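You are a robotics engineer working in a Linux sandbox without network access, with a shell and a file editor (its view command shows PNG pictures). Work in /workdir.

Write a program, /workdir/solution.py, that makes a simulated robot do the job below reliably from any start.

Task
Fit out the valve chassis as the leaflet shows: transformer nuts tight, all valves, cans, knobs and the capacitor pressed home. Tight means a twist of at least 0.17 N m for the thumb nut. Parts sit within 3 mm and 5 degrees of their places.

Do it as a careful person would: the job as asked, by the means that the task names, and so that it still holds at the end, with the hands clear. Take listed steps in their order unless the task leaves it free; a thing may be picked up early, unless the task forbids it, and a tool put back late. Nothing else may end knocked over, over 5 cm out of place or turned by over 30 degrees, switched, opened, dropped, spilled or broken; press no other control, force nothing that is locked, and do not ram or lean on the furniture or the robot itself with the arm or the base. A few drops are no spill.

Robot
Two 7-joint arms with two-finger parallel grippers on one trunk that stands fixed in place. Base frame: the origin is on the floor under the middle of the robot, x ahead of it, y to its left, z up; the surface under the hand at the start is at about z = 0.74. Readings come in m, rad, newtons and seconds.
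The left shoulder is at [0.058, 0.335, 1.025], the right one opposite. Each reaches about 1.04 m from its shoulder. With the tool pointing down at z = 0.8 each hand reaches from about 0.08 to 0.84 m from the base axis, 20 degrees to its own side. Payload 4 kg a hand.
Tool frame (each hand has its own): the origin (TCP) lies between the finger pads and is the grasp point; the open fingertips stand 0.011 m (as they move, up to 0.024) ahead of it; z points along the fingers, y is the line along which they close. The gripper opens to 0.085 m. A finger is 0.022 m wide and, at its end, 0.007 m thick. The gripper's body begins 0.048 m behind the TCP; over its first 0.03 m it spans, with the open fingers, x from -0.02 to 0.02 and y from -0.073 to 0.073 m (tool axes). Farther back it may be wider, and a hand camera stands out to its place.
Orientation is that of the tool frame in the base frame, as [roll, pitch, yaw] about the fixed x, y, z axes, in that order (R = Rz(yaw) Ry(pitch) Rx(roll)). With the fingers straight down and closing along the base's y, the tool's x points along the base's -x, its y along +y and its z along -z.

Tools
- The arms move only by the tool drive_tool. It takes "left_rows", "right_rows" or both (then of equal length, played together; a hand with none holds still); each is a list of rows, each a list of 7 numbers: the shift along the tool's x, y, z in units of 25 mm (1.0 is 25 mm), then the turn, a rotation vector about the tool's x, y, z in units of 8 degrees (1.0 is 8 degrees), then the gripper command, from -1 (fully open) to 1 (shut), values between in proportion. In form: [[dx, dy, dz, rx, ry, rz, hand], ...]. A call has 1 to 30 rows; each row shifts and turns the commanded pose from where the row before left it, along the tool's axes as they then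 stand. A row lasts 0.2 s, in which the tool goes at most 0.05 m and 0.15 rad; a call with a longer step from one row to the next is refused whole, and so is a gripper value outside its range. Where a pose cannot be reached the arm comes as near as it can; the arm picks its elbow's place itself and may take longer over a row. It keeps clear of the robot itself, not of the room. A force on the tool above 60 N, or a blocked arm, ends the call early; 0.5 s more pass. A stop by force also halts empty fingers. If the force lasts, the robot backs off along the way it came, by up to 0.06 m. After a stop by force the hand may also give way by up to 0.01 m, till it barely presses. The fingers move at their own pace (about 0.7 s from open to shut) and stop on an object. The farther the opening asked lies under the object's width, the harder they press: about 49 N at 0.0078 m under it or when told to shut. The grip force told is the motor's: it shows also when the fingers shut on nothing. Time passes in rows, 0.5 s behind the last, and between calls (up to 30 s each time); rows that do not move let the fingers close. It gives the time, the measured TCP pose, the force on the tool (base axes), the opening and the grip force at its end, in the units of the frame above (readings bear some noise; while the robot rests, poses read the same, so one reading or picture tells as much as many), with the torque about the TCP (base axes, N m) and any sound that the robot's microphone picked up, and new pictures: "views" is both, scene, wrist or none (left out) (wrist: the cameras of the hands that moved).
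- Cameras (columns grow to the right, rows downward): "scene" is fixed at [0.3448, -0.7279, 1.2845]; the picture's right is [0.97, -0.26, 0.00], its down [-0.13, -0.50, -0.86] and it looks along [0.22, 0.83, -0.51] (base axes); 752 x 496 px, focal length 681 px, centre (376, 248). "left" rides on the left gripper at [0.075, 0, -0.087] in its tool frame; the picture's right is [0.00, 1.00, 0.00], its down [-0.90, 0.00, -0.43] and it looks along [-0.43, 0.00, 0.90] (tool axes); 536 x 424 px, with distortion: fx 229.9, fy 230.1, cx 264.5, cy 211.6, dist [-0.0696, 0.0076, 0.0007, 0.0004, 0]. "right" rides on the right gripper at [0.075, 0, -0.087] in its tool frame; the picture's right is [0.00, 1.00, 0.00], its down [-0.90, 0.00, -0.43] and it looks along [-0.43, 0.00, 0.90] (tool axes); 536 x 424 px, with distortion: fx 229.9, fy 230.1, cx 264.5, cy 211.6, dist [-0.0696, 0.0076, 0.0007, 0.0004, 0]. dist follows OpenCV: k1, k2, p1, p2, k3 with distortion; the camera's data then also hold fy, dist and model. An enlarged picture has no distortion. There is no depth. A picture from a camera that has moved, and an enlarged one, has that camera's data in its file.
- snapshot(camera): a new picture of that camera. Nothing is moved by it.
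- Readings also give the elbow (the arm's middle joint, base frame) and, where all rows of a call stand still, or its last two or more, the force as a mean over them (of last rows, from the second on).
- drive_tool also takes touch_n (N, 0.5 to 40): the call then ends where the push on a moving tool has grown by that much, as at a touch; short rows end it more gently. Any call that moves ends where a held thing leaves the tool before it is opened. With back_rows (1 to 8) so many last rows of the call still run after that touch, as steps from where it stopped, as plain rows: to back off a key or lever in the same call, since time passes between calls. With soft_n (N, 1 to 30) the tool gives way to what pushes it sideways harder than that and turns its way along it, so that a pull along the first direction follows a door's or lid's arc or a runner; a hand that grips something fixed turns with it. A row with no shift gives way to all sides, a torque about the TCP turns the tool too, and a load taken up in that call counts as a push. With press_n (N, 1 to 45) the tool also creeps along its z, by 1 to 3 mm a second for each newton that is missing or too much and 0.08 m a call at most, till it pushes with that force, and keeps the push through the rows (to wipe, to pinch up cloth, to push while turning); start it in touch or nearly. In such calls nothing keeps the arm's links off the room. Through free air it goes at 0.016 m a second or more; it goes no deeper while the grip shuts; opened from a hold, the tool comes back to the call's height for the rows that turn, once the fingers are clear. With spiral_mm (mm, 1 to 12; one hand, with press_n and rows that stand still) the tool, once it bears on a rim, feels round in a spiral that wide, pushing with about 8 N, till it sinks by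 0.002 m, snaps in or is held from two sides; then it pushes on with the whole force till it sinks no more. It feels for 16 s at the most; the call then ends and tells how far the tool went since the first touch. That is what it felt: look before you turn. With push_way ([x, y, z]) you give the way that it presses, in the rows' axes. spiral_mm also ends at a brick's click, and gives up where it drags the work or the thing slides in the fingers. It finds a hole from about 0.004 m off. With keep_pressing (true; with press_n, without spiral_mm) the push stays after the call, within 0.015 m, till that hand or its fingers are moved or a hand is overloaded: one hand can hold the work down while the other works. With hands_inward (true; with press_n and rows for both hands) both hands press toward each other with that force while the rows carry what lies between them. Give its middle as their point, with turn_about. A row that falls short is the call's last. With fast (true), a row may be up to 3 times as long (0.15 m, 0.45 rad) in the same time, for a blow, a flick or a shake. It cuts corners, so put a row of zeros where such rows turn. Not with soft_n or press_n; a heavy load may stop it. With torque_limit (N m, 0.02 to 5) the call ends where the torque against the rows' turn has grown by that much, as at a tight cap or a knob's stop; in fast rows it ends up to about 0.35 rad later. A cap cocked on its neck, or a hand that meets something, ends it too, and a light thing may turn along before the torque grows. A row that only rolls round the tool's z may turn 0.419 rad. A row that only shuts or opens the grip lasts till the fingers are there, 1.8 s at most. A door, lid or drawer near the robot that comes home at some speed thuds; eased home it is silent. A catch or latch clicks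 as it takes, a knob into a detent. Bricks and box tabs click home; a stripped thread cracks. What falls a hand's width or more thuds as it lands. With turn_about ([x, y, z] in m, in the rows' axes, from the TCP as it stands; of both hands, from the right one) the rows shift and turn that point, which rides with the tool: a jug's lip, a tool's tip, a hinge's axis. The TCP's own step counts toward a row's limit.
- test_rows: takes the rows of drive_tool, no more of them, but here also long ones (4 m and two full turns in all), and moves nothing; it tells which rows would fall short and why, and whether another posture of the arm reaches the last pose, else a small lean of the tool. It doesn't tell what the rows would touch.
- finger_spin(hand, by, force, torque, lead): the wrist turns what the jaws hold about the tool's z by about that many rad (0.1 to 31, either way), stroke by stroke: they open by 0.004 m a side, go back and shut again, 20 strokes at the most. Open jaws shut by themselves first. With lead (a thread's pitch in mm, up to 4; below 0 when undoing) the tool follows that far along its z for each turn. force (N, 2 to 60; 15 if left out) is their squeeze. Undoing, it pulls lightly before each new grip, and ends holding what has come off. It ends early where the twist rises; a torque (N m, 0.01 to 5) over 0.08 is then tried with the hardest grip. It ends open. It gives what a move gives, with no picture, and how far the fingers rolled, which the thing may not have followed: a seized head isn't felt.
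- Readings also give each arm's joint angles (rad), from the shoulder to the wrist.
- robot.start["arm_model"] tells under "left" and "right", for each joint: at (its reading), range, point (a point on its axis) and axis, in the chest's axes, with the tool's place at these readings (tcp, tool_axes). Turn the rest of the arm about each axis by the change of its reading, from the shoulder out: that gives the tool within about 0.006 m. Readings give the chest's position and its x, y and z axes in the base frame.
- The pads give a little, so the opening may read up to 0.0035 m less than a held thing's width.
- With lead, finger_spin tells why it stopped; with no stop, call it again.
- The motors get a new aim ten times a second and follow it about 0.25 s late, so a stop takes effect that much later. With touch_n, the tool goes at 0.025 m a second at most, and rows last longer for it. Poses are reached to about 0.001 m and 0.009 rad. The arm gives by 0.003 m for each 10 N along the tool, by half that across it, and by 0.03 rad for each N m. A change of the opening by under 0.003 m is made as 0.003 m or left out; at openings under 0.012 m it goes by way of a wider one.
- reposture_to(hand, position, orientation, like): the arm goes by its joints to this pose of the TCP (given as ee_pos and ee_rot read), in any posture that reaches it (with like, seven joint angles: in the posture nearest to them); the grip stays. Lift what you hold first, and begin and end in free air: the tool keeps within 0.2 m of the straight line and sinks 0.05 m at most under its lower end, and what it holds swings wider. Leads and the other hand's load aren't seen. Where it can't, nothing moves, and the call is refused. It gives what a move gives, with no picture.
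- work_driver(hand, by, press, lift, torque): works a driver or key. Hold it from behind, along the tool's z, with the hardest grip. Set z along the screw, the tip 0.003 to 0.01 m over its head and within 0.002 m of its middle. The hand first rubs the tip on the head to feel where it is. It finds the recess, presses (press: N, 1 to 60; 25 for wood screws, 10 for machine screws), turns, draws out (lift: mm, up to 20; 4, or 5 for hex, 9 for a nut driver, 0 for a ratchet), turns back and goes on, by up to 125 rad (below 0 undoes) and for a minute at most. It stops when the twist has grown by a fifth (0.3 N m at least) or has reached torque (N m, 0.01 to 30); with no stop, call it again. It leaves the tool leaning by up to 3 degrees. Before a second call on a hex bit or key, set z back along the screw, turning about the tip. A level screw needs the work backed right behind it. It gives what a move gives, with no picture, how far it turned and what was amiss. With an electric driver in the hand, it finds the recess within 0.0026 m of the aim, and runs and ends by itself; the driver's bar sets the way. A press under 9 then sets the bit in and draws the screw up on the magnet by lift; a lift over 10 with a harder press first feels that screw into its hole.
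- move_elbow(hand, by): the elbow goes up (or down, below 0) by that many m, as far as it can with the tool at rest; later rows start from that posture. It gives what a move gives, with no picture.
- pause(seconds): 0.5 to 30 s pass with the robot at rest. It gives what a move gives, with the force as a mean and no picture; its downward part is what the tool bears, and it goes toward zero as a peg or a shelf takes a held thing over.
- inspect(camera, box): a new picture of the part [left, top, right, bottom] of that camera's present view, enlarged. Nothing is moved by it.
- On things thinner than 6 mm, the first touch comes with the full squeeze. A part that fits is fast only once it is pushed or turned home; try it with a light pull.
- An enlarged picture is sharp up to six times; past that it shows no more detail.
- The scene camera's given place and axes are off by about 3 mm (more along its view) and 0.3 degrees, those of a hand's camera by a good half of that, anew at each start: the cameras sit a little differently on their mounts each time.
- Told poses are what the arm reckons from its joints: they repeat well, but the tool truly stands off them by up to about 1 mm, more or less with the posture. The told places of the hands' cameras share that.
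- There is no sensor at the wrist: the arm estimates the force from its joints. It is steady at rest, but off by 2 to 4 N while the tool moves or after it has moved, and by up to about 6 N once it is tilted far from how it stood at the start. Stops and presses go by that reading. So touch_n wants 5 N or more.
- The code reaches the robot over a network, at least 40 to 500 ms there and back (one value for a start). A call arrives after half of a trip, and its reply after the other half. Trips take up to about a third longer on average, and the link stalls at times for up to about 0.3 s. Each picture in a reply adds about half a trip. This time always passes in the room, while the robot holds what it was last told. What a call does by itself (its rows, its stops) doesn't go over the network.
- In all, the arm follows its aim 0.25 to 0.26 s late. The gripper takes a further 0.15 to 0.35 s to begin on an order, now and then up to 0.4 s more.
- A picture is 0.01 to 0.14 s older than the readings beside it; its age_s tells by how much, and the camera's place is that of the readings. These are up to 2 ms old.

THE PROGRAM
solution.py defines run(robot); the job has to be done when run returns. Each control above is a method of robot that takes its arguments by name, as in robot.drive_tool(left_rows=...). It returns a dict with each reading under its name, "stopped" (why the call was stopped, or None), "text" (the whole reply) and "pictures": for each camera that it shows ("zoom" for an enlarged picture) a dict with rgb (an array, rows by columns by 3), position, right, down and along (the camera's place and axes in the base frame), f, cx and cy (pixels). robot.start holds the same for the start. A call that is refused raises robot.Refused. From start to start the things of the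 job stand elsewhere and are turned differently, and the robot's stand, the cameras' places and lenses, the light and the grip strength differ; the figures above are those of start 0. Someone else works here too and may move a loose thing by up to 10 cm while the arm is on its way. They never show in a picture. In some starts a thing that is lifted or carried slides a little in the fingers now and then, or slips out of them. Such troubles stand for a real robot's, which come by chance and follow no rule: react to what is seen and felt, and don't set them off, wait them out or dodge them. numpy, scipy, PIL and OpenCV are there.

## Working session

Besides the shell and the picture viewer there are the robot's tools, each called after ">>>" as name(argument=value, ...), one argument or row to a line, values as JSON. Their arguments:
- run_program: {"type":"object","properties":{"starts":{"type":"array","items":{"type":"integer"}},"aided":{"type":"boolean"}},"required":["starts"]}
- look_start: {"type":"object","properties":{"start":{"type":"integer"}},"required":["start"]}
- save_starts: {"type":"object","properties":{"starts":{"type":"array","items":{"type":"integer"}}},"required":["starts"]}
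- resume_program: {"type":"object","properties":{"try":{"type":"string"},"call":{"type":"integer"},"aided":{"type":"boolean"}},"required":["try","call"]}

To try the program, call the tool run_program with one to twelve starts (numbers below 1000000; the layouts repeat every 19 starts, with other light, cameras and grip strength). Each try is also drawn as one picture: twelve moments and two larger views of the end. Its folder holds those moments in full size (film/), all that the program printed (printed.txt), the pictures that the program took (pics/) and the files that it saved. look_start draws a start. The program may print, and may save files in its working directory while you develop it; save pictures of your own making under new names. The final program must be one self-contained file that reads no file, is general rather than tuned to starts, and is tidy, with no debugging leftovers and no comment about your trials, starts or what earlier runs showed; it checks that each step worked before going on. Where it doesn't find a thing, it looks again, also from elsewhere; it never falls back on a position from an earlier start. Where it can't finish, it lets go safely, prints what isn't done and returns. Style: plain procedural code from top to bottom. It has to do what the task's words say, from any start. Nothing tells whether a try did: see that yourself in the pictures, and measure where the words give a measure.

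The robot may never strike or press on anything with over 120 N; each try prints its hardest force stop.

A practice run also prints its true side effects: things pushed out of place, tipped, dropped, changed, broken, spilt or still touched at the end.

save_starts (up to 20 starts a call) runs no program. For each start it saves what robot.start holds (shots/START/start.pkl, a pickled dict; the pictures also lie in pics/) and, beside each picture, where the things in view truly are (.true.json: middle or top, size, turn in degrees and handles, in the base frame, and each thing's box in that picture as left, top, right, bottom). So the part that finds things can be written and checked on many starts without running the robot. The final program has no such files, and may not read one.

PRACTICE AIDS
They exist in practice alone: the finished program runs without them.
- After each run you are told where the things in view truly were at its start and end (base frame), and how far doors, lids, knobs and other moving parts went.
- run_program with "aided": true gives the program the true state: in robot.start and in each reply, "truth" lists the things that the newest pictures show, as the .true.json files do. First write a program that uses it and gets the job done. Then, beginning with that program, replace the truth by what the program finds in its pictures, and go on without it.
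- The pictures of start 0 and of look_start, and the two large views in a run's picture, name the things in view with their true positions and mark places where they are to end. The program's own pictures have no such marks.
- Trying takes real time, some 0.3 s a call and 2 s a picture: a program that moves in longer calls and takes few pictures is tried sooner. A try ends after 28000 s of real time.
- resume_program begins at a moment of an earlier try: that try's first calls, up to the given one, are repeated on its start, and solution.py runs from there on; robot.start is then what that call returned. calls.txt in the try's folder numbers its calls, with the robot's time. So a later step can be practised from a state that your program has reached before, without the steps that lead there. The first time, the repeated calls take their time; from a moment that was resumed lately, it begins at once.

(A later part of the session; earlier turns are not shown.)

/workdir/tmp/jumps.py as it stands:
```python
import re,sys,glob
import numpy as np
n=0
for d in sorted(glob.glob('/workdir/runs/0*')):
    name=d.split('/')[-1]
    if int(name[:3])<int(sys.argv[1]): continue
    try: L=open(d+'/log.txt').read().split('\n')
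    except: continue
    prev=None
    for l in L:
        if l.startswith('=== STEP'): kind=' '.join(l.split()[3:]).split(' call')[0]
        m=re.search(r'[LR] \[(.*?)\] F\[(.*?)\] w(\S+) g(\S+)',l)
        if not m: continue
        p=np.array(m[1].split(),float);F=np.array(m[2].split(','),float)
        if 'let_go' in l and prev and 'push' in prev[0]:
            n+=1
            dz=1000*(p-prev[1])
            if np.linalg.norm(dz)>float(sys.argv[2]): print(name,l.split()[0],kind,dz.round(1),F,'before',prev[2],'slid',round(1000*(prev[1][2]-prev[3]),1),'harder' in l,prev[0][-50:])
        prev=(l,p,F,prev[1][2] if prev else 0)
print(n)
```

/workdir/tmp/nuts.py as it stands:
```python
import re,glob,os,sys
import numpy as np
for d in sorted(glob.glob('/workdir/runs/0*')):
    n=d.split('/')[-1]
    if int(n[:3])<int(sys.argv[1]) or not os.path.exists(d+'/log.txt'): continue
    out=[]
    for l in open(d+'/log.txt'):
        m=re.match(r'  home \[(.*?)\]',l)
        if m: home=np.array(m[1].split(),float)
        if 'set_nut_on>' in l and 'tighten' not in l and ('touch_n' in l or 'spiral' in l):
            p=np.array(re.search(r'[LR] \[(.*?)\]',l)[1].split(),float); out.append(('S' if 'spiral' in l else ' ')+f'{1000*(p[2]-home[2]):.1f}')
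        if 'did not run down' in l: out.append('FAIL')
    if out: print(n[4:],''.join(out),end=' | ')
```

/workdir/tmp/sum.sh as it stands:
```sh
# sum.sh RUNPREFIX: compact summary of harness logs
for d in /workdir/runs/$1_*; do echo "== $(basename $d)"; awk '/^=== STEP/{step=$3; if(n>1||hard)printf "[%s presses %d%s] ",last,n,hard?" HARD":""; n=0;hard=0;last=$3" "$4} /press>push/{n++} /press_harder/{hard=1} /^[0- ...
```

```bash
cd /workdir && bash tmp/sum.sh 037 && python3 tmp/jumps.py 037 2 | tail -20 && python3 tmp/nuts.py 37 | tail -30
```

```text
== 037_start332
[3 capacitor presses 4 HARD] [4 large presses 2] [5 tall presses 2] [6 tall presses 2] [7 tall presses 2] [8 small presses 2] [9 small presses 2] [10 small presses 2] [11 screening presses 2] [12 screening presses 2] 
  step 13 screening call 312 t 981.1: !!! TROUBLE the screening can is no longer where it was
[13 screening presses 2] [14 coil presses 4 HARD] [15 coil presses 2] [16 knob presses 2] 
  END real 1597 sim 1237.2
== 037_start333
[3 capacitor presses 2] [4 large presses 2] [5 tall presses 2] [6 tall presses 2] [7 tall presses 2] [8 small presses 2] [9 small presses 2] [10 small presses 2] [11 screening presses 2] [12 screening presses 2] [13 screening presses 2] [14 coil presses 2] [15 coil presses 2] [16 knob presses 2] 
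  END real 1501 sim 1190.2
== 037_start334
[3 capacitor presses 2] [4 large presses 2] [5 tall presses 2] [6 tall presses 2] [7 tall presses 2] [8 small presses 2] [9 small presses 2] [10 small presses 2] [11 screening presses 2] [12 screening presses 2] [13 screening presses 2] [14 coil presses 2] [15 coil presses 2] [16 knob presses 2] 
  END real 1489 sim 1130.1
== 037_start335
[3 capacitor presses 4 HARD] [4 large presses 2] [5 tall presses 2] [6 tall presses 2] [7 tall presses 2] [8 small presses 2] [9 small presses 2] [10 small presses 2] [11 screening presses 2] [12 screening presses 2] [13 screening presses 2] [14 coil presses 2] [15 coil presses 2] [16 knob presses 2] 
  END real 1504 sim 1157.7
== 037_start336
  step 3 capacitor call 94 t 556.1: !!! TROUBLE the jaws did not close on a capacitor
[3 capacitor presses 2] 
  step 4 large call 155 t 687.3: !!! TROUBLE something is in the way of the fingers
[4 large presses 2] [5 tall presses 2] [6 tall presses 2] [7 tall presses 2] [8 small presses 2] [9 small presses 2] [10 small presses 2] [11 screening presses 4 HARD] [12 screening presses 2] [13 screening presses 2] [14 coil presses 2] [15 coil presses 2] [16 knob presses 2] 
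  END real 1812 sim 1475.9
== 037_start337
[3 capacitor presses 2] [4 large presses 2] [5 tall presses 2] [6 tall presses 2] [7 tall presses 2] [8 small presses 2] [9 small presses 2] [10 small presses 2] [11 screening presses 2] [12 screening presses 4 HARD] [13 screening presses 4 HARD] [14 coil presses 8 HARD] [15 coil presses 2] [16 knob presses 2] 
  END real 1589 sim 1236.1
== 037_start338
  step 1 nut call 66 t 159.6: !!! TROUBLE the nut slipped out of the fingers
[3 capacitor presses 4 HARD] [4 large presses 2] [5 tall presses 2] [6 tall presses 2] [7 tall presses 2] [8 small presses 2] [9 small presses 2] [10 small presses 2] [11 screening presses 4 HARD] [12 screening presses 2] [13 screening presses 2] [14 coil presses 2] [15 coil presses 2] [16 knob presses 2] 
  END real 1787 sim 1479.6
== 037_start339
[3 capacitor presses 2] [4 large presses 2] [5 tall presses 2] [6 tall presses 2] [7 tall presses 2] [8 small presses 2] [9 small presses 2] 
  step 10 small call 265 t 892.8: !!! TROUBLE the small valve is no longer where it was
[10 small presses 2] [11 screening presses 2] [12 screening presses 4 HARD] [13 screening presses 2] [14 coil presses 2] [15 coil presses 2] [16 knob presses 2] 
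  END real 1654 sim 1308.2
== 037_start340
[3 capacitor presses 4 HARD] [4 large presses 2] [5 tall presses 2] [6 tall presses 2] [7 tall presses 2] [8 small presses 2] [9 small presses 2] [10 small presses 2] [11 screening presses 2] [12 screening presses 2] [13 screening presses 2] [14 coil presses 4 HARD] [15 coil presses 6] [16 knob presses 2] 
  END real 1630 sim 1268.3
== 037_start341
[3 capacitor presses 2] [4 large presses 2] [5 tall presses 2] [6 tall presses 2] [7 tall presses 2] [8 small presses 2] [9 small presses 2] 
  step 10 small call 253 t 833.1: !!! TROUBLE the small valve is no longer where it was
[10 small presses 2] [11 screening presses 2] [12 screening presses 2] [13 screening presses 6 HARD] [14 coil presses 2] [15 coil presses 6 HARD] [16 knob presses 4 HARD] 
  END real 1656 sim 1242.9
== 037_start342
  step 2 nut call 90 t 469.8: !!! TROUBLE the nut did not run down its stud
[3 capacitor presses 2] [4 large presses 4] [5 tall presses 2] [6 tall presses 2] [7 tall presses 4] [8 small presses 2] [9 small presses 2] [10 small presses 2] [11 screening presses 2] [12 screening presses 4 HARD] [13 screening presses 2] [14 coil presses 10] [15 coil presses 2] [16 knob presses 2] 
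  END real 1845 sim 1415.2
== 037_start343
  step 1 nut call 57 t 115.7: !!! TROUBLE the jaws did not close on a nut
[3 capacitor presses 2] [4 large presses 2] [5 tall presses 2] [6 tall presses 2] [7 tall presses 2] [8 small presses 2] [9 small presses 2] [10 small presses 2] [11 screening presses 2] [12 screening presses 2] [13 screening presses 2] [14 coil presses 4 HARD] [15 coil presses 2] [16 knob presses 2] 
  END real 1536 sim 1198.4
185
start332  6.0 5.7 | start333  5.6 5.7 | start334  5.7 10.8S4.6 | start335  6.1 6.1 | start336  6.0 5.5 | start337  5.5 5.7 | start338  5.8 6.0 | start339  6.3 6.2 | start340  5.4 10.8S5.6 | start341  5.8 5.2 | start342  6.2 10.6S10.1 11.0S4.3FAIL 13.0S8.1 | start343  5.8 5.3 | 
```

```bash
cd /workdir && cat src/70_act.py
```

```text
# ---------------------------------------------------------------- handling parts

def heard(job, sound):
    return sound in job.now.get("heard", "")


def close_on(job, hand, width):
    """Shut the jaws. Tells whether they hold something of this width; if not, they open again and back off."""
    if -0.0033 < set_grip(job, hand, 0.0) - width < 0.06 * width:
        return True
    let_go(job, hand, max(width + 0.01 - job.now[hand + "_width"], 0.006))
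    glide(job, hand, backed_off(job.aim[hand], 0.05))
    return False


def feel_toward(job, hand, goal):
    """Go gently to a pose; if something is in the way, back out."""
    start = job.aim[hand]
    if glide(job, hand, goal, touch_n=10) and apart(job.aim[hand], goal)[0] > 0.004:
        glide(job, hand, start)
        raise Trouble("something is in the way of the fingers")


def take_hold(job, hand, part, rest):
    """Note how a part sits in the jaws, and how it would rest if it were put down."""
    job.hold[hand] = hold_of(part, pose_of(job, hand))
    job.hold[hand].rest = rest


def lift(job, hand, part):
    """Raise the part in the jaws, gently. Tells whether it came up, and goes back if it proves to be fast."""
    start, most = job.aim[hand], 20 if part.kind == "transformer" else 9
    if glide(job, hand, within_reach(hand, shifted(start, 0.025 * UP), part.kind), touch_n=most):
        glide(job, hand, start)
        return False
    job.failed_grasps.pop()
    return True


def pick(job, plan, place):
    """Look at the part from above its grasp, choose the grasp again by what is seen, and take the part."""
    part = plan.part
    ends_unknown = place and is_lying(part) and not SHAPES[part.kind].dome
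    for _ in range(5):
        job.opening[plan.hand] = plan.way.opening
        if ends_unknown:
            look_at_end(job, plan.hand, part)
        else:
            send(job, plan.hand, plan.hover)
            look_closely(job, plan.hand, part)
        ends_unknown, earlier, plan = False, plan, plan_pick(job, part, place)
        if plan.cost == np.inf:
            job.failed_grasps.append(earlier.way.pose)
            raise Trouble(f"there is no room for the fingers round the {part.kind}")
        if alike(job.aim[plan.hand], plan.hover, 0.025, 0.3):
            break
    else:
        raise Trouble(f"the {part.kind} looks different each time")
    hand, pose = plan.hand, plan.way.pose
    job.opening[hand] = plan.way.opening
    job.failed_grasps.append(pose)
    glide(job, hand, backed_off(pose, 0.035))
    feel_toward(job, hand, pose)
    if not close_on(job, hand, plan.way.width):
        job.ghosts.append(part)
        raise Trouble(f"the jaws did not close on a {part.kind}")
    job.loose = [other for other in job.loose if other is not part]
    take_hold(job, hand, part, tipped(plan.hold) if capsized(part) else carried(plan.hold, pose).axes)
    return plan


def nudge(job, part):
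    """Draw a hemmed-in part toward the open, with the shut fingertips lightly on top of it."""
    hand, pose, shift = plan_nudge(job, part)
    job.opening[hand] = 0.0
    send(job, hand, shifted(pose, 0.06 * UP))
    if glide(job, hand, shifted(pose, -0.008 * UP), touch_n=6) and height_above(job, hand, pose) < 0.008:
        touching = shifted(job.aim[hand], -0.003 * UP)
        drive(job, {hand: [touching] + line_to(touching, shifted(touching, shift), 0.004)}, soft_n=12)
    withdraw(job, hand, 0.05)


def put_aside(job, hand, pickers):
    """Set the held part down on the bench."""
    hold, pose = job.hold[hand], plan_aside(job, hand, pickers)
    send(job, hand, shifted(pose, 0.03 * UP))
    glide(job, hand, shifted(pose, -0.012 * UP), touch_n=7)
    let_go(job, hand, 0.014)
    job.loose.append(carried(hold, pose))
    withdraw(job, hand, 0.05)


def hand_over(job, giver, receiving):
    """The other hand takes the part over its top. Both pairs of jaws centre it, one across the other."""
    taker, model = OTHER[giver], SHAPES[receiving.kind]
    giving, taking, waiting = plan_handover(job, giver, receiving)
    job.opening[taker] = 2 * model.radius + 0.028
    travel(job, {giver: giving, taker: waiting})
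    feel_toward(job, taker, taking)
    if not close_on(job, taker, 2 * model.radius):
        raise Trouble(f"the other hand did not get hold of the {receiving.kind}")
    take_hold(job, taker, carried(job.hold[giver], pose_of(job, giver)), np.eye(3))
    let_go(job, giver, 0.02)
    glide(job, giver, backed_off(giving, 0.06))


# ---------------------------------------------------------------- fitting parts

def approach(job, hand, place):
    """Carry the held part over its place and measure the chassis from there. Gives the pose that brings it home.

    If too little of the chassis shows there, the other hand looks for it."""
    hold = job.hold[hand]
    rise = hover_rise(job, hold.kind, place) * UP
    for looked_round in (False, True):
        angle = best_placing(job, hand, hold, place)[1]
        if angle is None:
            raise Trouble(f"the place of the {hold.kind} is out of reach")
        planned = carrying(hold, spot_on(job.chassis, *place), job.chassis.axes @ yawed(angle))
        send(job, hand, within_reach(hand, shifted(planned, rise)))
        view = look(job, hand, spot_on(job.chassis, *place[:2], PLATE), zoom=1.15)
        part = carried(hold, pose_of(job, hand))
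        if hold.kind in CANS and not top_shows(view, part):
            swap_ends(hold)
            hold.rest = hold.rest @ HALF_TURN
            raise Trouble(f"the {hold.kind} is held the wrong way up")
        if fit_chassis(job, [view], 0.008, [part]) >= 2 or looked_round:
            break
        find_chassis_again(job, OTHER[hand])
    home = carrying(hold, spot_on(job.chassis, *place), job.chassis.axes @ yawed(angle))
    glide(job, hand, within_reach(hand, shifted(home, rise)))
    return home


def height_above(job, hand, home):
    return job.now[hand + "_ee_pos"][2] - home[0][2]


def lower(job, hand, home, entry, force):
    """Go down till the part, which may first touch `entry` above its home, bears on something."""
    glide(job, hand, within_reach(hand, shifted(home, (entry + 0.012) * UP)))
    glide(job, hand, shifted(home, -0.012 * UP), touch_n=force)


def push(job, hand, way, force, rows, **options):
    """Press with this force. Unless the call ends in a stop, the arm's aim is left beyond the tool by its give."""
    start = job.aim[hand]
    stopped = drive(job, {hand: [start] * rows}, press_n=force, push_way=(way @ start[1]).tolist(), **options)
    job.give = way * (0.0 if stopped else max(job.now[hand + "_force"][2], 0) / ARM_STIFFNESS)


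def press(job, hand, force, rows=5):
    """Press down, slanting toward the shoulder against the arm's outward give. Tells whether something snapped in.

    It eases off at the end, so that the arm won't spring forward when the jaws open."""
    way = unit(PRESS_SLANT * unit((SHOULDER[hand] - job.aim[hand][0]) * [1, 1, 0]) - UP)
    push(job, hand, way, force, rows)
    snapped = heard(job, "snap")
    push(job, hand, way, 8, 3)
    return snapped or heard(job, "snap")


def withdraw(job, hand, rise):
    """Go straight up from where the tool stands."""
    start = pose_of(job, hand)
    job.aim[hand], job.give = shifted(job.aim[hand], job.give), np.zeros(3)
    drive(job, {hand: [start] + line_to(start, within_reach(hand, shifted(start, rise * UP)), 0.025)})
    job.aim[hand] = pose_of(job, hand)


def drop_over_stud(job, hand, home, entry, seated, force):
    """Lower a part over its stud, feeling round for it till the part is no more than `seated` above its home."""
    for _ in range(3):
        lower(job, hand, home, entry, force)
        if height_above(job, hand, home) > seated:
            push(job, hand, -UP, 10, 3, spiral_mm=3)
        if height_above(job, hand, home) < seated + 0.002:
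            return
        withdraw(job, hand, 0.015)
    raise Trouble(f"the {job.hold[hand].kind} does not go over its stud")


def seat_transformer(job, hand, home):
    drop_over_stud(job, hand, home, 0.046, 0.012, 12)
    let_go(job, hand, 0.01)


def set_nut_on(job, hand, home):
    """Set the nut on its stud and run it down."""
    drop_over_stud(job, hand, home, 0.011, 0.0072, 6)
    nut = carried(job.hold[hand], pose_of(job, hand))
    let_go(job, hand, 0.008)
    withdraw(job, hand, 0.003)
    job.turned = 0.0
    tighten(job, hand, nut.centre, home[1])


def tighten(job, hand, centre, axes):
    """Take a nut on its stud by its upper part, and turn it till it has run down the thread and is tight."""
    height = TABLE + 0.0906 + tip_ahead(0.025)
    feel_toward(job, hand, (np.array([*centre[:2], height]), axes))
    for _ in range(6):
        job.now = job.robot.finger_spin(hand=hand, by=20, force=15, torque=0.25, lead=0.8)
        job.aim[hand], job.opening[hand] = pose_of(job, hand), job.now[hand + "_width"]
        job.turned += job.now["fingers rolled"]
        stop = job.now["stopped"] or ""
        if "nothing" in stop or job.opening[hand] < 0.028:
            break
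        if "twist" in stop and job.turned > 15:
            return
        if "twist" in stop:
            job.now = job.robot.finger_spin(hand=hand, by=-3, force=30)
            job.aim[hand] = pose_of(job, hand)
        elif job.aim[hand][0][2] < height - 0.0045:
            glide(job, hand, shifted(job.aim[hand], (height - 0.004 - job.aim[hand][0][2]) * UP))
    let_go(job, hand, 0.034 - job.now[hand + "_width"])
    raise Trouble("the nut did not run down its stud")


def press_harder(job, hand, home):
    """Press a part that stands in its socket for longer and, if need be, with more force than the jaws can hold.

    A valve then slides up in them till the palm bears on its dome; a flat top is pressed with the fingertips."""
    part = carried(job.hold[hand], home)
    model = SHAPES[part.kind]
    if press(job, hand, GRIP_SHARE * job.now[hand + "_grip_force"], rows=10):
        return let_go(job, hand, 0.008)
    if not model.dome:
        on_top = part.centre + model.length / 2 * UP - home[1] @ lowest_tip(home[1]), home[1]
        let_go(job, hand, 0.008)
        withdraw(job, hand, 0.02 - height_above(job, hand, on_top))
        set_grip(job, hand, 0.0)
        lower(job, hand, on_top, 0.002, 6)
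        if height_above(job, hand, on_top) < -0.008:
            raise Trouble(f"the {part.kind} did not stay in its socket")
    if not heard(job, "snap") and not press(job, hand, 45, rows=15):
        raise Trouble(f"the {part.kind} does not snap in")
    if model.dome:
        let_go(job, hand, 0.008)


def press_home(job, hand, home):
    """Press the held part in. If it doesn't snap in, try all round, and press harder where it is in its socket."""
    hold, heights = job.hold[hand], []
    entry = {"screening can": 0.054, "knob": 0.011}.get(hold.kind, 0.0065)
    offsets = [np.zeros(3)] + [0.0022 * heading(angle) for angle in np.radians([0, 180, 60, 240, 120, 300])]
    offsets += [far * offset for far in (2, 3) for offset in offsets[1:3]]
    for offset in offsets * 2:
        goal = shifted(home, home[1] @ offset * [1, 1, 0])
        lower(job, hand, goal, entry, 6)
        touched, force = height_above(job, hand, home), GRIP_SHARE * job.now[hand + "_grip_force"]
        if touched < 0.03 and (heard(job, "snap") or press(job, hand, force)):
            return let_go(job, hand, 0.008)
        heights.append(height_above(job, hand, home))
        sank = heights[-1] < max(0.001, min(max(touched, *heights[-3:]) - 0.0023, 0.011))
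        lowest = len(heights) >= len(offsets) and heights[-1] < min(min(heights) + 0.0006, max(heights) - 0.001)
        if touched < 0.03 and (sank or lowest or hold.kind == "screening can"):
            return press_harder(job, hand, goal)
        if len(heights) == len(offsets) and (np.ptp(heights) < 0.001 or min(heights) > 0.03):
            break
        withdraw(job, hand, 0.01)
    raise Trouble(f"the {hold.kind} does not find its socket")


def finish_in_place(job, hand, part, kind, place):
    """A part that is fast at its place is pressed as far home as it goes; a nut has caught its thread."""
    try:
        if part.kind != kind or np.linalg.norm(part.centre - spot_on(job.chassis, *place)) > 0.012:
            raise Trouble(f"the {part.kind} does not come up")
        if kind == "nut":
            let_go(job, hand, 0.008)
            tighten(job, hand, part.centre, tool_axes(job.aim[hand][1][:, 0], -UP))
        else:
            with suppress(Trouble):
                press_harder(job, hand, job.aim[hand])
    finally:
        if job.hold[hand]:
            let_go(job, hand, 0.008)
        withdraw(job, hand, 0.06)
    job.fitted.append((kind, place))


def install(job, hand, place):
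    """Bring the held part to its place and make it fast there."""
    kind = job.hold[hand].kind
    home = approach(job, hand, place)
    try:
        {"transformer": seat_transformer, "nut": set_nut_on}.get(kind, press_home)(job, hand, home)
    finally:
        withdraw(job, hand, max(hover_rise(job, kind, place) - height_above(job, hand, home), 0.01))
    if heard(job, "pop"):
        raise Trouble(f"the {kind} came out again")
    job.fitted.append((kind, place))
```

```bash
cd /workdir && grep -n -E "STEP|TROUBLE|STOP" runs/037_start342/log.txt | cut -c1-330 | head -30
```

```text
56:=== STEP 0 transformer call 36 real 197
71:47 96.4 seat_transformer>drop_over_stud>lower drive 14 {'touch_n': 12} L [0.4139 0.1845 0.8157] F[0.6, 1.2, -4.9] w0.0521 g50.5 J[ 0.21  0.56  0.04  2.01 -0.44  0.68 -0.95] STOP ommanded pose now lies on the row's line, as far along as the tool got {'stopped in row 14 (left hand)': "the force on the tool changed by as much as
74:=== STEP 1 nut call 49 real 233
89:60 115.7 set_nut_on>drop_over_stud>lower drive 7 {'touch_n': 6} L [0.4027 0.1589 0.8513] F[0.5, 1.0, 1.7] w0.0245 g50.8 J[ 0.32  0.46 -0.18  2.    0.12  0.7  -0.14] STOP ommanded pose now lies on the row's line, as far along as the tool got {'stopped in row 5 (left hand)': "the force on the tool changed by as much as was aske
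95:66 296.3 set_nut_on>tighten finge 0 {'by': 20, 'force': 15, 'torque': 0.25, 'lead': 0.8} L [0.4021 0.1589 0.8525] F[0.9, 0.7, 0.8] w0.0353 g0.2 J[-0.12  0.6  -0.82  1.98  0.58  0.81  1.72] STOP the twist at the wrist rose to the torque asked for {'fingers rolled': 8.552, 'strokes': 5}
97:=== STEP 2 nut call 67 real 450
113:79 314.3 set_nut_on>drop_over_stud>lower drive 7 {'touch_n': 6} L [0.4244 0.2058 0.8545] F[0.3, 0.1, 1.8] w0.0233 g50.6 J[ 0.49  0.45  0.22  2.   -0.16  0.72  0.26] STOP ommanded pose now lies on the row's line, as far along as the tool got {'stopped in row 5 (left hand)': "the force on the tool changed by as much as was ask
117:83 335.0 set_nut_on>drop_over_stud>lower drive 9 {'touch_n': 6} L [0.4241 0.2048 0.8549] F[1.5, -1.3, 2.5] w0.0233 g50.9 J[ 0.48  0.44  0.2   2.   -0.13  0.7   0.24] STOP ommanded pose now lies on the row's line, as far along as the tool got {'stopped in row 6 (left hand)': "the force on the tool changed by as much as was as
118:84 349.6 set_nut_on>drop_over_stud>push drive 3 {'press_n': 10, 'spiral_mm': 3} L [0.4281 0.2008 0.8482] F[1.4, -1.3, 0.5] w0.0233 g50.7 J[ 0.46  0.47  0.19  1.99 -0.15  0.7   0.22] STOP  or is held from two sides; the commanded pose is now the measured one {'the left tool went since the first touch': [0.0037, -0.0041, -0.00
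123:89 468.6 set_nut_on>tighten finge 0 {'by': 20, 'force': 15, 'torque': 0.25, 'lead': 0.8} L [0.4254 0.2005 0.8574] F[1.6, -0.3, 1.1] w0.0 g40.7 J[-0.05  0.52 -0.54  1.96  0.38  0.77  1.12] STOP s are from after the stop); the commanded pose is now the measured one {'stops so far': '1, the hardest at 60 N', 'fingers rolled': 7
125:!!! TROUBLE the nut did not run down its stud
171:=== STEP 2 nut call 118 real 729
194:133 548.6 set_nut_on>drop_over_stud>lower drive 8 {'touch_n': 6} R [0.4184 0.2094 0.8588] F[0.4, 1.0, 1.1] w0.0247 g51.2 J[ 0.94  0.98 -0.12  0.9   0.1   1.27 -0.16] STOP ommanded pose now lies on the row's line, as far along as the tool got {'stops so far': '1, the hardest at 60 N', 'stopped in row 5 (right hand)': "the for
195:134 553.4 set_nut_on>drop_over_stud>push drive 3 {'press_n': 10, 'spiral_mm': 3} R [0.4186 0.2127 0.8539] F[0.6, 1.9, -1.4] w0.0247 g51.0 J[ 0.94  0.99 -0.12  0.89  0.1   1.27 -0.16] STOP  or is held from two sides; the commanded pose is now the measured one {'the right tool went since the first touch': [0.0003, 0.0031, -0.0
201:140 744.7 set_nut_on>tighten finge 0 {'by': 20, 'force': 15, 'torque': 0.25, 'lead': 0.8} R [0.4176 0.2117 0.8549] F[0.7, 0.8, -0.4] w0.0367 g0.0 J[ 0.95  0.99 -0.11  0.88  0.12  1.28 -0.3 ] STOP the twist at the wrist rose to the torque asked for {'stops so far': '1, the hardest at 60 N', 'fingers rolled': 9.634, 'strokes':
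203:=== STEP 3 capacitor call 141 real 991
228:160 782.9 press_home>lower drive 7 {'touch_n': 6} R [0.375  0.1141 0.8554] F[2.3, 0.8, 0.7] w0.0307 g50.9 J[ 0.96  0.74  0.02  1.41 -0.02  1.   -0.05] STOP ommanded pose now lies on the row's line, as far along as the tool got {'stops so far': '1, the hardest at 60 N', 'stopped in row 5 (right hand)': "the force on the tool 
233:=== STEP 4 large valve call 164 real 1038
254:181 825.2 press_home>lower drive 7 {'touch_n': 6} L [0.4786 0.1826 0.8679] F[1.5, 0.1, 0.4] w0.0293 g50.9 J[ 0.31  0.53 -0.04  1.78  0.02  0.84  0.08] STOP ommanded pose now lies on the row's line, as far along as the tool got {'stops so far': '1, the hardest at 60 N', 'stopped in row 4 (left hand)': "the force on the tool c
259:186 831.2 press_home>lower drive 7 {'touch_n': 6} L [0.4807 0.1823 0.8678] F[0.9, 0.8, 1.2] w0.0293 g50.5 J[ 0.31  0.53 -0.04  1.78  0.02  0.83  0.07] STOP ommanded pose now lies on the row's line, as far along as the tool got {'stops so far': '1, the hardest at 60 N', 'stopped in row 4 (left hand)': "the force on the tool c
264:=== STEP 5 tall valve call 190 real 1096
284:206 869.5 press_home>lower drive 7 {'touch_n': 6} L [0.534  0.1578 0.8539] F[1.9, -0.2, 2.1] w0.0211 g51.3 J[ 0.41  0.66  0.1   1.58 -0.08  0.9   0.15] STOP ommanded pose now lies on the row's line, as far along as the tool got {'stops so far': '1, the hardest at 60 N', 'stopped in row 5 (left hand)': "the force on the tool 
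289:=== STEP 6 tall valve call 210 real 1140
310:227 912.3 press_home>lower drive 7 {'touch_n': 6} L [0.578  0.1388 0.8583] F[0.9, 0.3, 1.8] w0.0221 g50.6 J[ 0.53  0.76  0.33  1.38 -0.26  1.05  0.27] STOP ommanded pose now lies on the row's line, as far along as the tool got {'stops so far': '1, the hardest at 60 N', 'stopped in row 6 (left hand)': "the force on the tool c
315:=== STEP 7 tall valve call 231 real 1194
335:247 951.1 press_home>lower drive 7 {'touch_n': 6} L [0.6228 0.1173 0.8689] F[2.1, -0.3, 0.4] w0.0216 g50.9 J[ 0.57  0.87  0.45  1.14 -0.36  1.21  0.3 ] STOP ommanded pose now lies on the row's line, as far along as the tool got {'stops so far': '1, the hardest at 60 N', 'stopped in row 5 (left hand)': "the force on the tool 
340:252 957.3 press_home>lower drive 7 {'touch_n': 6} L [0.626  0.1165 0.8682] F[2.2, 0.9, 1.0] w0.0216 g51.0 J[ 0.56  0.87  0.44  1.14 -0.35  1.2   0.29] STOP ommanded pose now lies on the row's line, as far along as the tool got {'stops so far': '1, the hardest at 60 N', 'stopped in row 5 (left hand)': "the force on the tool c
345:=== STEP 8 small valve call 256 real 1252
366:273 996.6 press_home>lower drive 7 {'touch_n': 6} R [0.4577 0.1337 0.844 ] F[-0.3, 0.6, 2.2] w0.018 g50.3 J[ 0.96  0.9   0.21  1.12 -0.18  1.15  0.13] STOP ommanded pose now lies on the row's line, as far along as the tool got {'stops so far': '1, the hardest at 60 N', 'stopped in row 6 (right hand)': "the force on the tool 
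371:=== STEP 9 small valve call 277 real 1304
```

```bash
cd /workdir && sed -n 97,202p runs/037_start342/log.txt | sed -e 's/ J\[[^]]*\]//g' | cut -c1-420 | grep -v "^   "
```

```text
=== STEP 2 nut call 67 real 450
68 299.1 pick>travel>raise_elbow move_ 0 {'by': 0.027999326739402974} L [0.4011 0.1591 0.8716] F[0.3, -0.1, 1.2] w0.0353 g0.1  
69 302.2 pick>travel drive 12  L [0.7224 0.1934 0.8318] F[1.7, -0.2, 1.8] w0.0391 g0.0  
  before nut [0.7214 0.193  0.748 ] ax[0. 0. 1.] fit 0.94
70 pick>look_closely>look PIC left
  after  nut [0.7208 0.1928 0.748 ] ax[0. 0. 1.] fit 0.94
71 303.5 pick drive 1  L [0.7217 0.1925 0.8024] F[1.2, 0.9, 0.9] w0.0391 g0.3  
72 305.6 pick>feel_toward drive 8 {'touch_n': 10} L [0.7209 0.1929 0.7635] F[1.5, 0.2, 1.1] w0.0391 g0.1  
73 307.0 pick>close_on>set_grip drive 1  L [0.7207 0.1925 0.7639] F[0.7, 1.1, 0.5] w0.0233 g51.0  
  picked left cost 1.0 way 0.0 aside False hold nut [0.     0.     0.0176] ax[ 0.  0. -1.] fit -1.00 recv None
74 308.8 lift drive 6 {'touch_n': 9} L [0.721  0.1925 0.7894] F[0.6, 0.4, -0.8] w0.0233 g50.9  
75 311.1 approach>travel drive 7  L [0.4231 0.2053 0.8756] F[0.8, -0.5, 0.3] w0.0233 g50.9  
76 approach>look PIC left
77 312.0 approach drive 1  L [0.4234 0.2053 0.8764] F[0.7, -0.2, -0.2] w0.0233 g50.5  
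  home [0.4234 0.2057 0.8439] chassis [0.4991 0.113  0.74  ] -25.05
78 312.8 set_nut_on>drop_over_stud>lower drive 1  L [0.4232 0.2056 0.8665] F[0.7, -0.3, 0.0] w0.0233 g51.5  
79 314.3 set_nut_on>drop_over_stud>lower drive 7 {'touch_n': 6} L [0.4244 0.2058 0.8545] F[0.3, 0.1, 1.8] w0.0233 g50.6 STOP ommanded pose now lies on the row's line, as far along as the tool got {'stopped in row 5 (left hand)': "the force on the tool changed by as much as was asked; the commanded pose now lies on the row's line, as far along as the tool got"}
80 331.5 set_nut_on>drop_over_stud>push drive 3 {'press_n': 10, 'spiral_mm': 3} L [0.4239 0.2056 0.854 ] F[6.8, -3.1, 7.8] w0.0233 g50.7  {'the left tool went since the first touch': [-0.0004, -0.0002, -0.0004]}
81 332.5 set_nut_on>drop_over_stud>withdraw drive 2  L [0.4187 0.2096 0.8626] F[0.6, -1.0, -17.3] w0.0233 g50.8  
82 333.2 set_nut_on>drop_over_stud>lower drive 1  L [0.4246 0.2045 0.8743] F[1.0, -0.3, -0.1] w0.0233 g50.9  
83 335.0 set_nut_on>drop_over_stud>lower drive 9 {'touch_n': 6} L [0.4241 0.2048 0.8549] F[1.5, -1.3, 2.5] w0.0233 g50.9 STOP ommanded pose now lies on the row's line, as far along as the tool got {'stopped in row 6 (left hand)': "the force on the tool changed by as much as was asked; the commanded pose now lies on the row's line, as far along as the tool got"}
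84 349.6 set_nut_on>drop_over_stud>push drive 3 {'press_n': 10, 'spiral_mm': 3} L [0.4281 0.2008 0.8482] F[1.4, -1.3, 0.5] w0.0233 g50.7 STOP  or is held from two sides; the commanded pose is now the measured one {'the left tool went since the first touch': [0.0037, -0.0041, -0.007], 'stopped in row 3 (left hand)': 'it sank and bears again, or is held from two sides; the commanded pose is now the measured one'}
85 350.8 set_nut_on>let_go>set_grip drive 1  L [0.4281 0.2009 0.8481] F[1.2, -0.8, 0.1] w0.0312 g0.0  
86 351.8 set_nut_on>withdraw drive 2  L [0.428  0.2009 0.8514] F[-0.3, 0.5, 0.5] w0.0312 g0.0  
87 352.5 set_nut_on>tighten>feel_toward drive 1 {'touch_n': 10} L [0.4281 0.2009 0.8542] F[-0.2, 0.4, 0.1] w0.0312 g0.0  
88 421.1 set_nut_on>tighten finge 0 {'by': 20, 'force': 15, 'torque': 0.25, 'lead': 0.8} L [0.4263 0.2013 0.8549] F[2.1, -0.3, 0.8] w0.0353 g0.2  {'fingers rolled': 16.232, 'strokes': 6}
89 468.6 set_nut_on>tighten finge 0 {'by': 20, 'force': 15, 'torque': 0.25, 'lead': 0.8} L [0.4254 0.2005 0.8574] F[1.6, -0.3, 1.1] w0.0 g40.7 STOP s are from after the stop); the commanded pose is now the measured one {'stops so far': '1, the hardest at 60 N', 'fingers rolled': 7.837, 'strokes': 4}
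90 469.8 set_nut_on>tighten>let_go>set_grip drive 1  L [0.4254 0.2005 0.8573] F[1.3, 0.6, 0.6] w0.0341 g0.2  {'stops so far': '1, the hardest at 60 N'}
!!! TROUBLE the nut did not run down its stud
91 470.8 withdraw drive 2  L [0.4256 0.2004 0.8761] F[0.0, 1.3, 0.7] w0.0341 g0.1  {'stops so far': '1, the hardest at 60 N'}
92 475.4 survey>sweep>travel drive 16  L [0.4303 0.478  1.0108] F[1.8, -0.3, -0.4] w0.06 g0.1 R [ 0.432  -0.126   1.0102] F[1.2, 2.2, -0.4] w0.0605 g0.2  {'stops so far': '1, the hardest at 60 N'}
93 survey>sweep>look PIC left
94 survey>sweep>look PIC right
95 477.4 survey>sweep>travel drive 5  L [0.6302 0.4817 1.0093] F[1.0, -0.8, 0.8] w0.06 g0.1 R [ 0.6301 -0.1217  1.0098] F[-0.6, 2.4, 0.5] w0.0605 g0.0  {'stops so far': '1, the hardest at 60 N'}
96 survey>sweep>look PIC left
97 survey>sweep>look PIC right
98 479.7 survey>sweep>travel drive 3  L [0.7654 0.4716 0.9939] F[1.9, -0.1, 0.2] w0.06 g0.0 R [ 0.7671 -0.1352  0.995 ] F[0.5, 0.2, -0.6] w0.0605 g0.0  {'stops so far': '1, the hardest at 60 N'}
99 survey>sweep>look PIC left
100 survey>sweep>look PIC right
101 482.1 survey>sweep>travel drive 4  L [0.7633 0.2974 0.994 ] F[1.3, 0.2, 0.2] w0.06 g0.0 R [ 0.7634 -0.3126  0.9948] F[2.5, 0.4, -0.2] w0.0605 g0.1  {'stops so far': '1, the hardest at 60 N'}
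102 survey>sweep>look PIC left
103 survey>sweep>look PIC right
104 484.4 survey>sweep>travel drive 3  L [0.6286 0.2921 1.0105] F[1.7, 0.2, 1.0] w0.06 g0.0 R [ 0.6284 -0.3128  1.0099] F[2.2, 1.2, -0.2] w0.0605 g0.0  {'stops so far': '1, the hardest at 60 N'}
105 survey>sweep>look PIC left
106 survey>sweep>look PIC right
107 486.1 survey>sweep>travel drive 4  L [0.4607 0.2904 1.0125] F[1.3, -0.1, 1.1] w0.06 g0.1 R [ 0.4609 -0.3108  1.0119] F[0.6, 0.1, -1.6] w0.0605 g0.2  {'stops so far': '1, the hardest at 60 N'}
108 survey>sweep>look PIC left
109 survey>sweep>look PIC right
110 488.7 survey>sweep>travel drive 5  L [0.4323 0.107  1.0102] F[1.1, 0.4, 0.7] w0.06 g0.0 R [ 0.4308 -0.4962  1.0106] F[-0.4, 0.7, -1.4] w0.0605 g0.1  {'stops so far': '1, the hardest at 60 N'}
111 survey>sweep>look PIC left
112 survey>sweep>look PIC right
113 491.4 survey>sweep>travel drive 5  L [0.63   0.1016 1.0109] F[1.1, 0.6, -0.9] w0.06 g0.0 R [ 0.6288 -0.5012  1.011 ] F[2.1, 0.6, 0.8] w0.0605 g0.1  {'stops so far': '1, the hardest at 60 N'}
114 survey>sweep>look PIC left
115 survey>sweep>look PIC right
116 493.4 survey>sweep>travel drive 4  L [0.7675 0.1181 0.9952] F[0.8, 0.4, 0.6] w0.06 g0.0 R [ 0.7653 -0.4891  0.9944] F[0.5, 0.6, 0.1] w0.0605 g0.1  {'stops so far': '1, the hardest at 60 N'}
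117 survey>sweep>look PIC left
118 survey>sweep>look PIC right
chassis [0.4939 0.1198 0.74  ] -24.610740403729377 mount {'left': array([ 0.001 ,  0.0013,  0.0021,  0.0024, -0.0033, -0.0017]), 'right': array([-0.0007, -0.0011,  0.0002,  0.0013, -0.0013,  0.    ])} wall 0.69 [('leaflet', -1.0), ('small rack', 0.88), ('large rack', 0.83)]
=== STEP 2 nut call 118 real 729
119 526.8 pick>look_at_end>travel drive 8  L [0.4197 0.1416 0.9525] F[1.6, -0.4, 0.2] w0.0389 g0.1 R [ 0.4408 -0.4604  0.9798] F[2.4, 1.3, 0.1] w0.0605 g0.0  {'stops so far': '1, the hardest at 60 N'}
  before nut [0.4281 0.2062 0.8346] ax[-0.31  0.95 -0.  ] fit 0.66
120 pick>look_at_end>look_closely>look PIC left
  after  nut [0.4298 0.1999 0.8346] ax[-0.94 -0.35  0.  ] fit 0.66
121 532.7 pick>travel drive 14  L [0.4399 0.4796 0.98  ] F[1.8, -0.6, 0.7] w0.0389 g0.0 R [0.4029 0.1883 0.9117] F[1.2, 0.2, -0.1] w0.0391 g0.0  {'stops so far': '1, the hardest at 60 N'}
  before nut [0.4298 0.1999 0.8346] ax[-0.94 -0.35  0.  ] fit 0.66
122 pick>look_closely>look PIC right
  after  nut [0.4284 0.2002 0.83  ] ax[0. 0. 1.] fit 0.66
123 536.7 pick>travel drive 9  R [0.427  0.2008 0.9126] F[0.4, 1.4, 0.2] w0.0391 g0.0  {'stops so far': '1, the hardest at 60 N'}
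  before nut [0.4284 0.2002 0.83  ] ax[0. 0. 1.] fit 0.66
124 pick>look_closely>look PIC right
  after  nut [0.4278 0.2007 0.83  ] ax[0. 0. 1.] fit 0.66
125 538.4 pick drive 1  R [0.4269 0.2013 0.8825] F[0.1, 0.0, -0.6] w0.0391 g0.1  {'stops so far': '1, the hardest at 60 N'}
126 540.4 pick>feel_toward drive 7 {'touch_n': 10} R [0.4269 0.2007 0.8475] F[-0.2, 0.3, 0.6] w0.0391 g0.0  {'stops so far': '1, the hardest at 60 N'}
127 541.7 pick>close_on>set_grip drive 1  R [0.427  0.2007 0.8478] F[-0.1, 0.1, 1.5] w0.0247 g51.2  {'stops so far': '1, the hardest at 60 N'}
  picked right cost 3.2 way 0.0 aside False hold nut [0.     0.     0.0176] ax[ 0.  0. -1.] fit -1.00 recv None
128 543.5 lift drive 6 {'touch_n': 9} R [0.4262 0.2007 0.8727] F[1.2, 0.8, -0.7] w0.0247 g50.9  {'stops so far': '1, the hardest at 60 N'}
129 545.3 approach>travel drive 5  R [0.4168 0.2132 0.8779] F[2.3, -1.2, -0.7] w0.0247 g50.9  {'stops so far': '1, the hardest at 60 N'}
130 approach>look PIC right
131 546.3 approach drive 1  R [0.4185 0.2096 0.8778] F[1.4, 0.4, 0.2] w0.0247 g50.9  {'stops so far': '1, the hardest at 60 N'}
  home [0.4187 0.2095 0.8458] chassis [0.4956 0.1175 0.74  ] -24.43
132 547.1 set_nut_on>drop_over_stud>lower drive 1  R [0.4184 0.2095 0.8695] F[1.2, 0.6, -0.4] w0.0247 g50.7  {'stops so far': '1, the hardest at 60 N'}
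133 548.6 set_nut_on>drop_over_stud>lower drive 8 {'touch_n': 6} R [0.4184 0.2094 0.8588] F[0.4, 1.0, 1.1] w0.0247 g51.2 STOP ommanded pose now lies on the row's line, as far along as the tool got {'stops so far': '1, the hardest at 60 N', 'stopped in row 5 (right hand)': "the force on the tool changed by as much as was asked; the commanded pose now lies on the row's line, as far along as the tool got"}
134 553.4 set_nut_on>drop_over_stud>push drive 3 {'press_n': 10, 'spiral_mm': 3} R [0.4186 0.2127 0.8539] F[0.6, 1.9, -1.4] w0.0247 g51.0 STOP  or is held from two sides; the commanded pose is now the measured one {'the right tool went since the first touch': [0.0003, 0.0031, -0.005], 'stops so far': '1, the hardest at 60 N', 'stopped in row 3 (right hand)': 'it sank and bears again, or is held from two sides; the co
135 554.6 set_nut_on>let_go>set_grip drive 1  R [0.4185 0.2127 0.8539] F[0.0, 1.9, -1.4] w0.0329 g0.1  {'stops so far': '1, the hardest at 60 N'}
136 555.7 set_nut_on>withdraw drive 2  R [0.4185 0.2127 0.857 ] F[-0.1, 1.9, -1.1] w0.0329 g0.0  {'stops so far': '1, the hardest at 60 N'}
137 556.5 set_nut_on>tighten>feel_toward drive 1 {'touch_n': 10} R [0.4186 0.2127 0.8543] F[1.2, 1.3, -0.1] w0.0329 g0.0  {'stops so far': '1, the hardest at 60 N'}
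138 620.6 set_nut_on>tighten finge 0 {'by': 20, 'force': 15, 'torque': 0.25, 'lead': 0.8} R [0.4179 0.2124 0.8546] F[0.8, 0.0, 1.0] w0.0377 g0.0  {'stops so far': '1, the hardest at 60 N', 'fingers rolled': 15.533, 'strokes': 6}
139 680.3 set_nut_on>tighten finge 0 {'by': 20, 'force': 15, 'torque': 0.25, 'lead': 0.8} R [0.4178 0.2116 0.8541] F[0.0, 0.3, 0.0] w0.0377 g0.1  {'stops so far': '1, the hardest at 60 N', 'fingers rolled': 12.392, 'strokes': 5}
140 744.7 set_nut_on>tighten finge 0 {'by': 20, 'force': 15, 'torque': 0.25, 'lead': 0.8} R [0.4176 0.2117 0.8549] F[0.7, 0.8, -0.4] w0.0367 g0.0 STOP the twist at the wrist rose to the torque asked for {'stops so far': '1, the hardest at 60 N', 'fingers rolled': 9.634, 'strokes': 6}
141 745.7 withdraw drive 2  R [0.4172 0.2115 0.8774] F[0.8, 0.4, 0.1] w0.0367 g0.1  {'stops so far': '1, the hardest at 60 N'}
```

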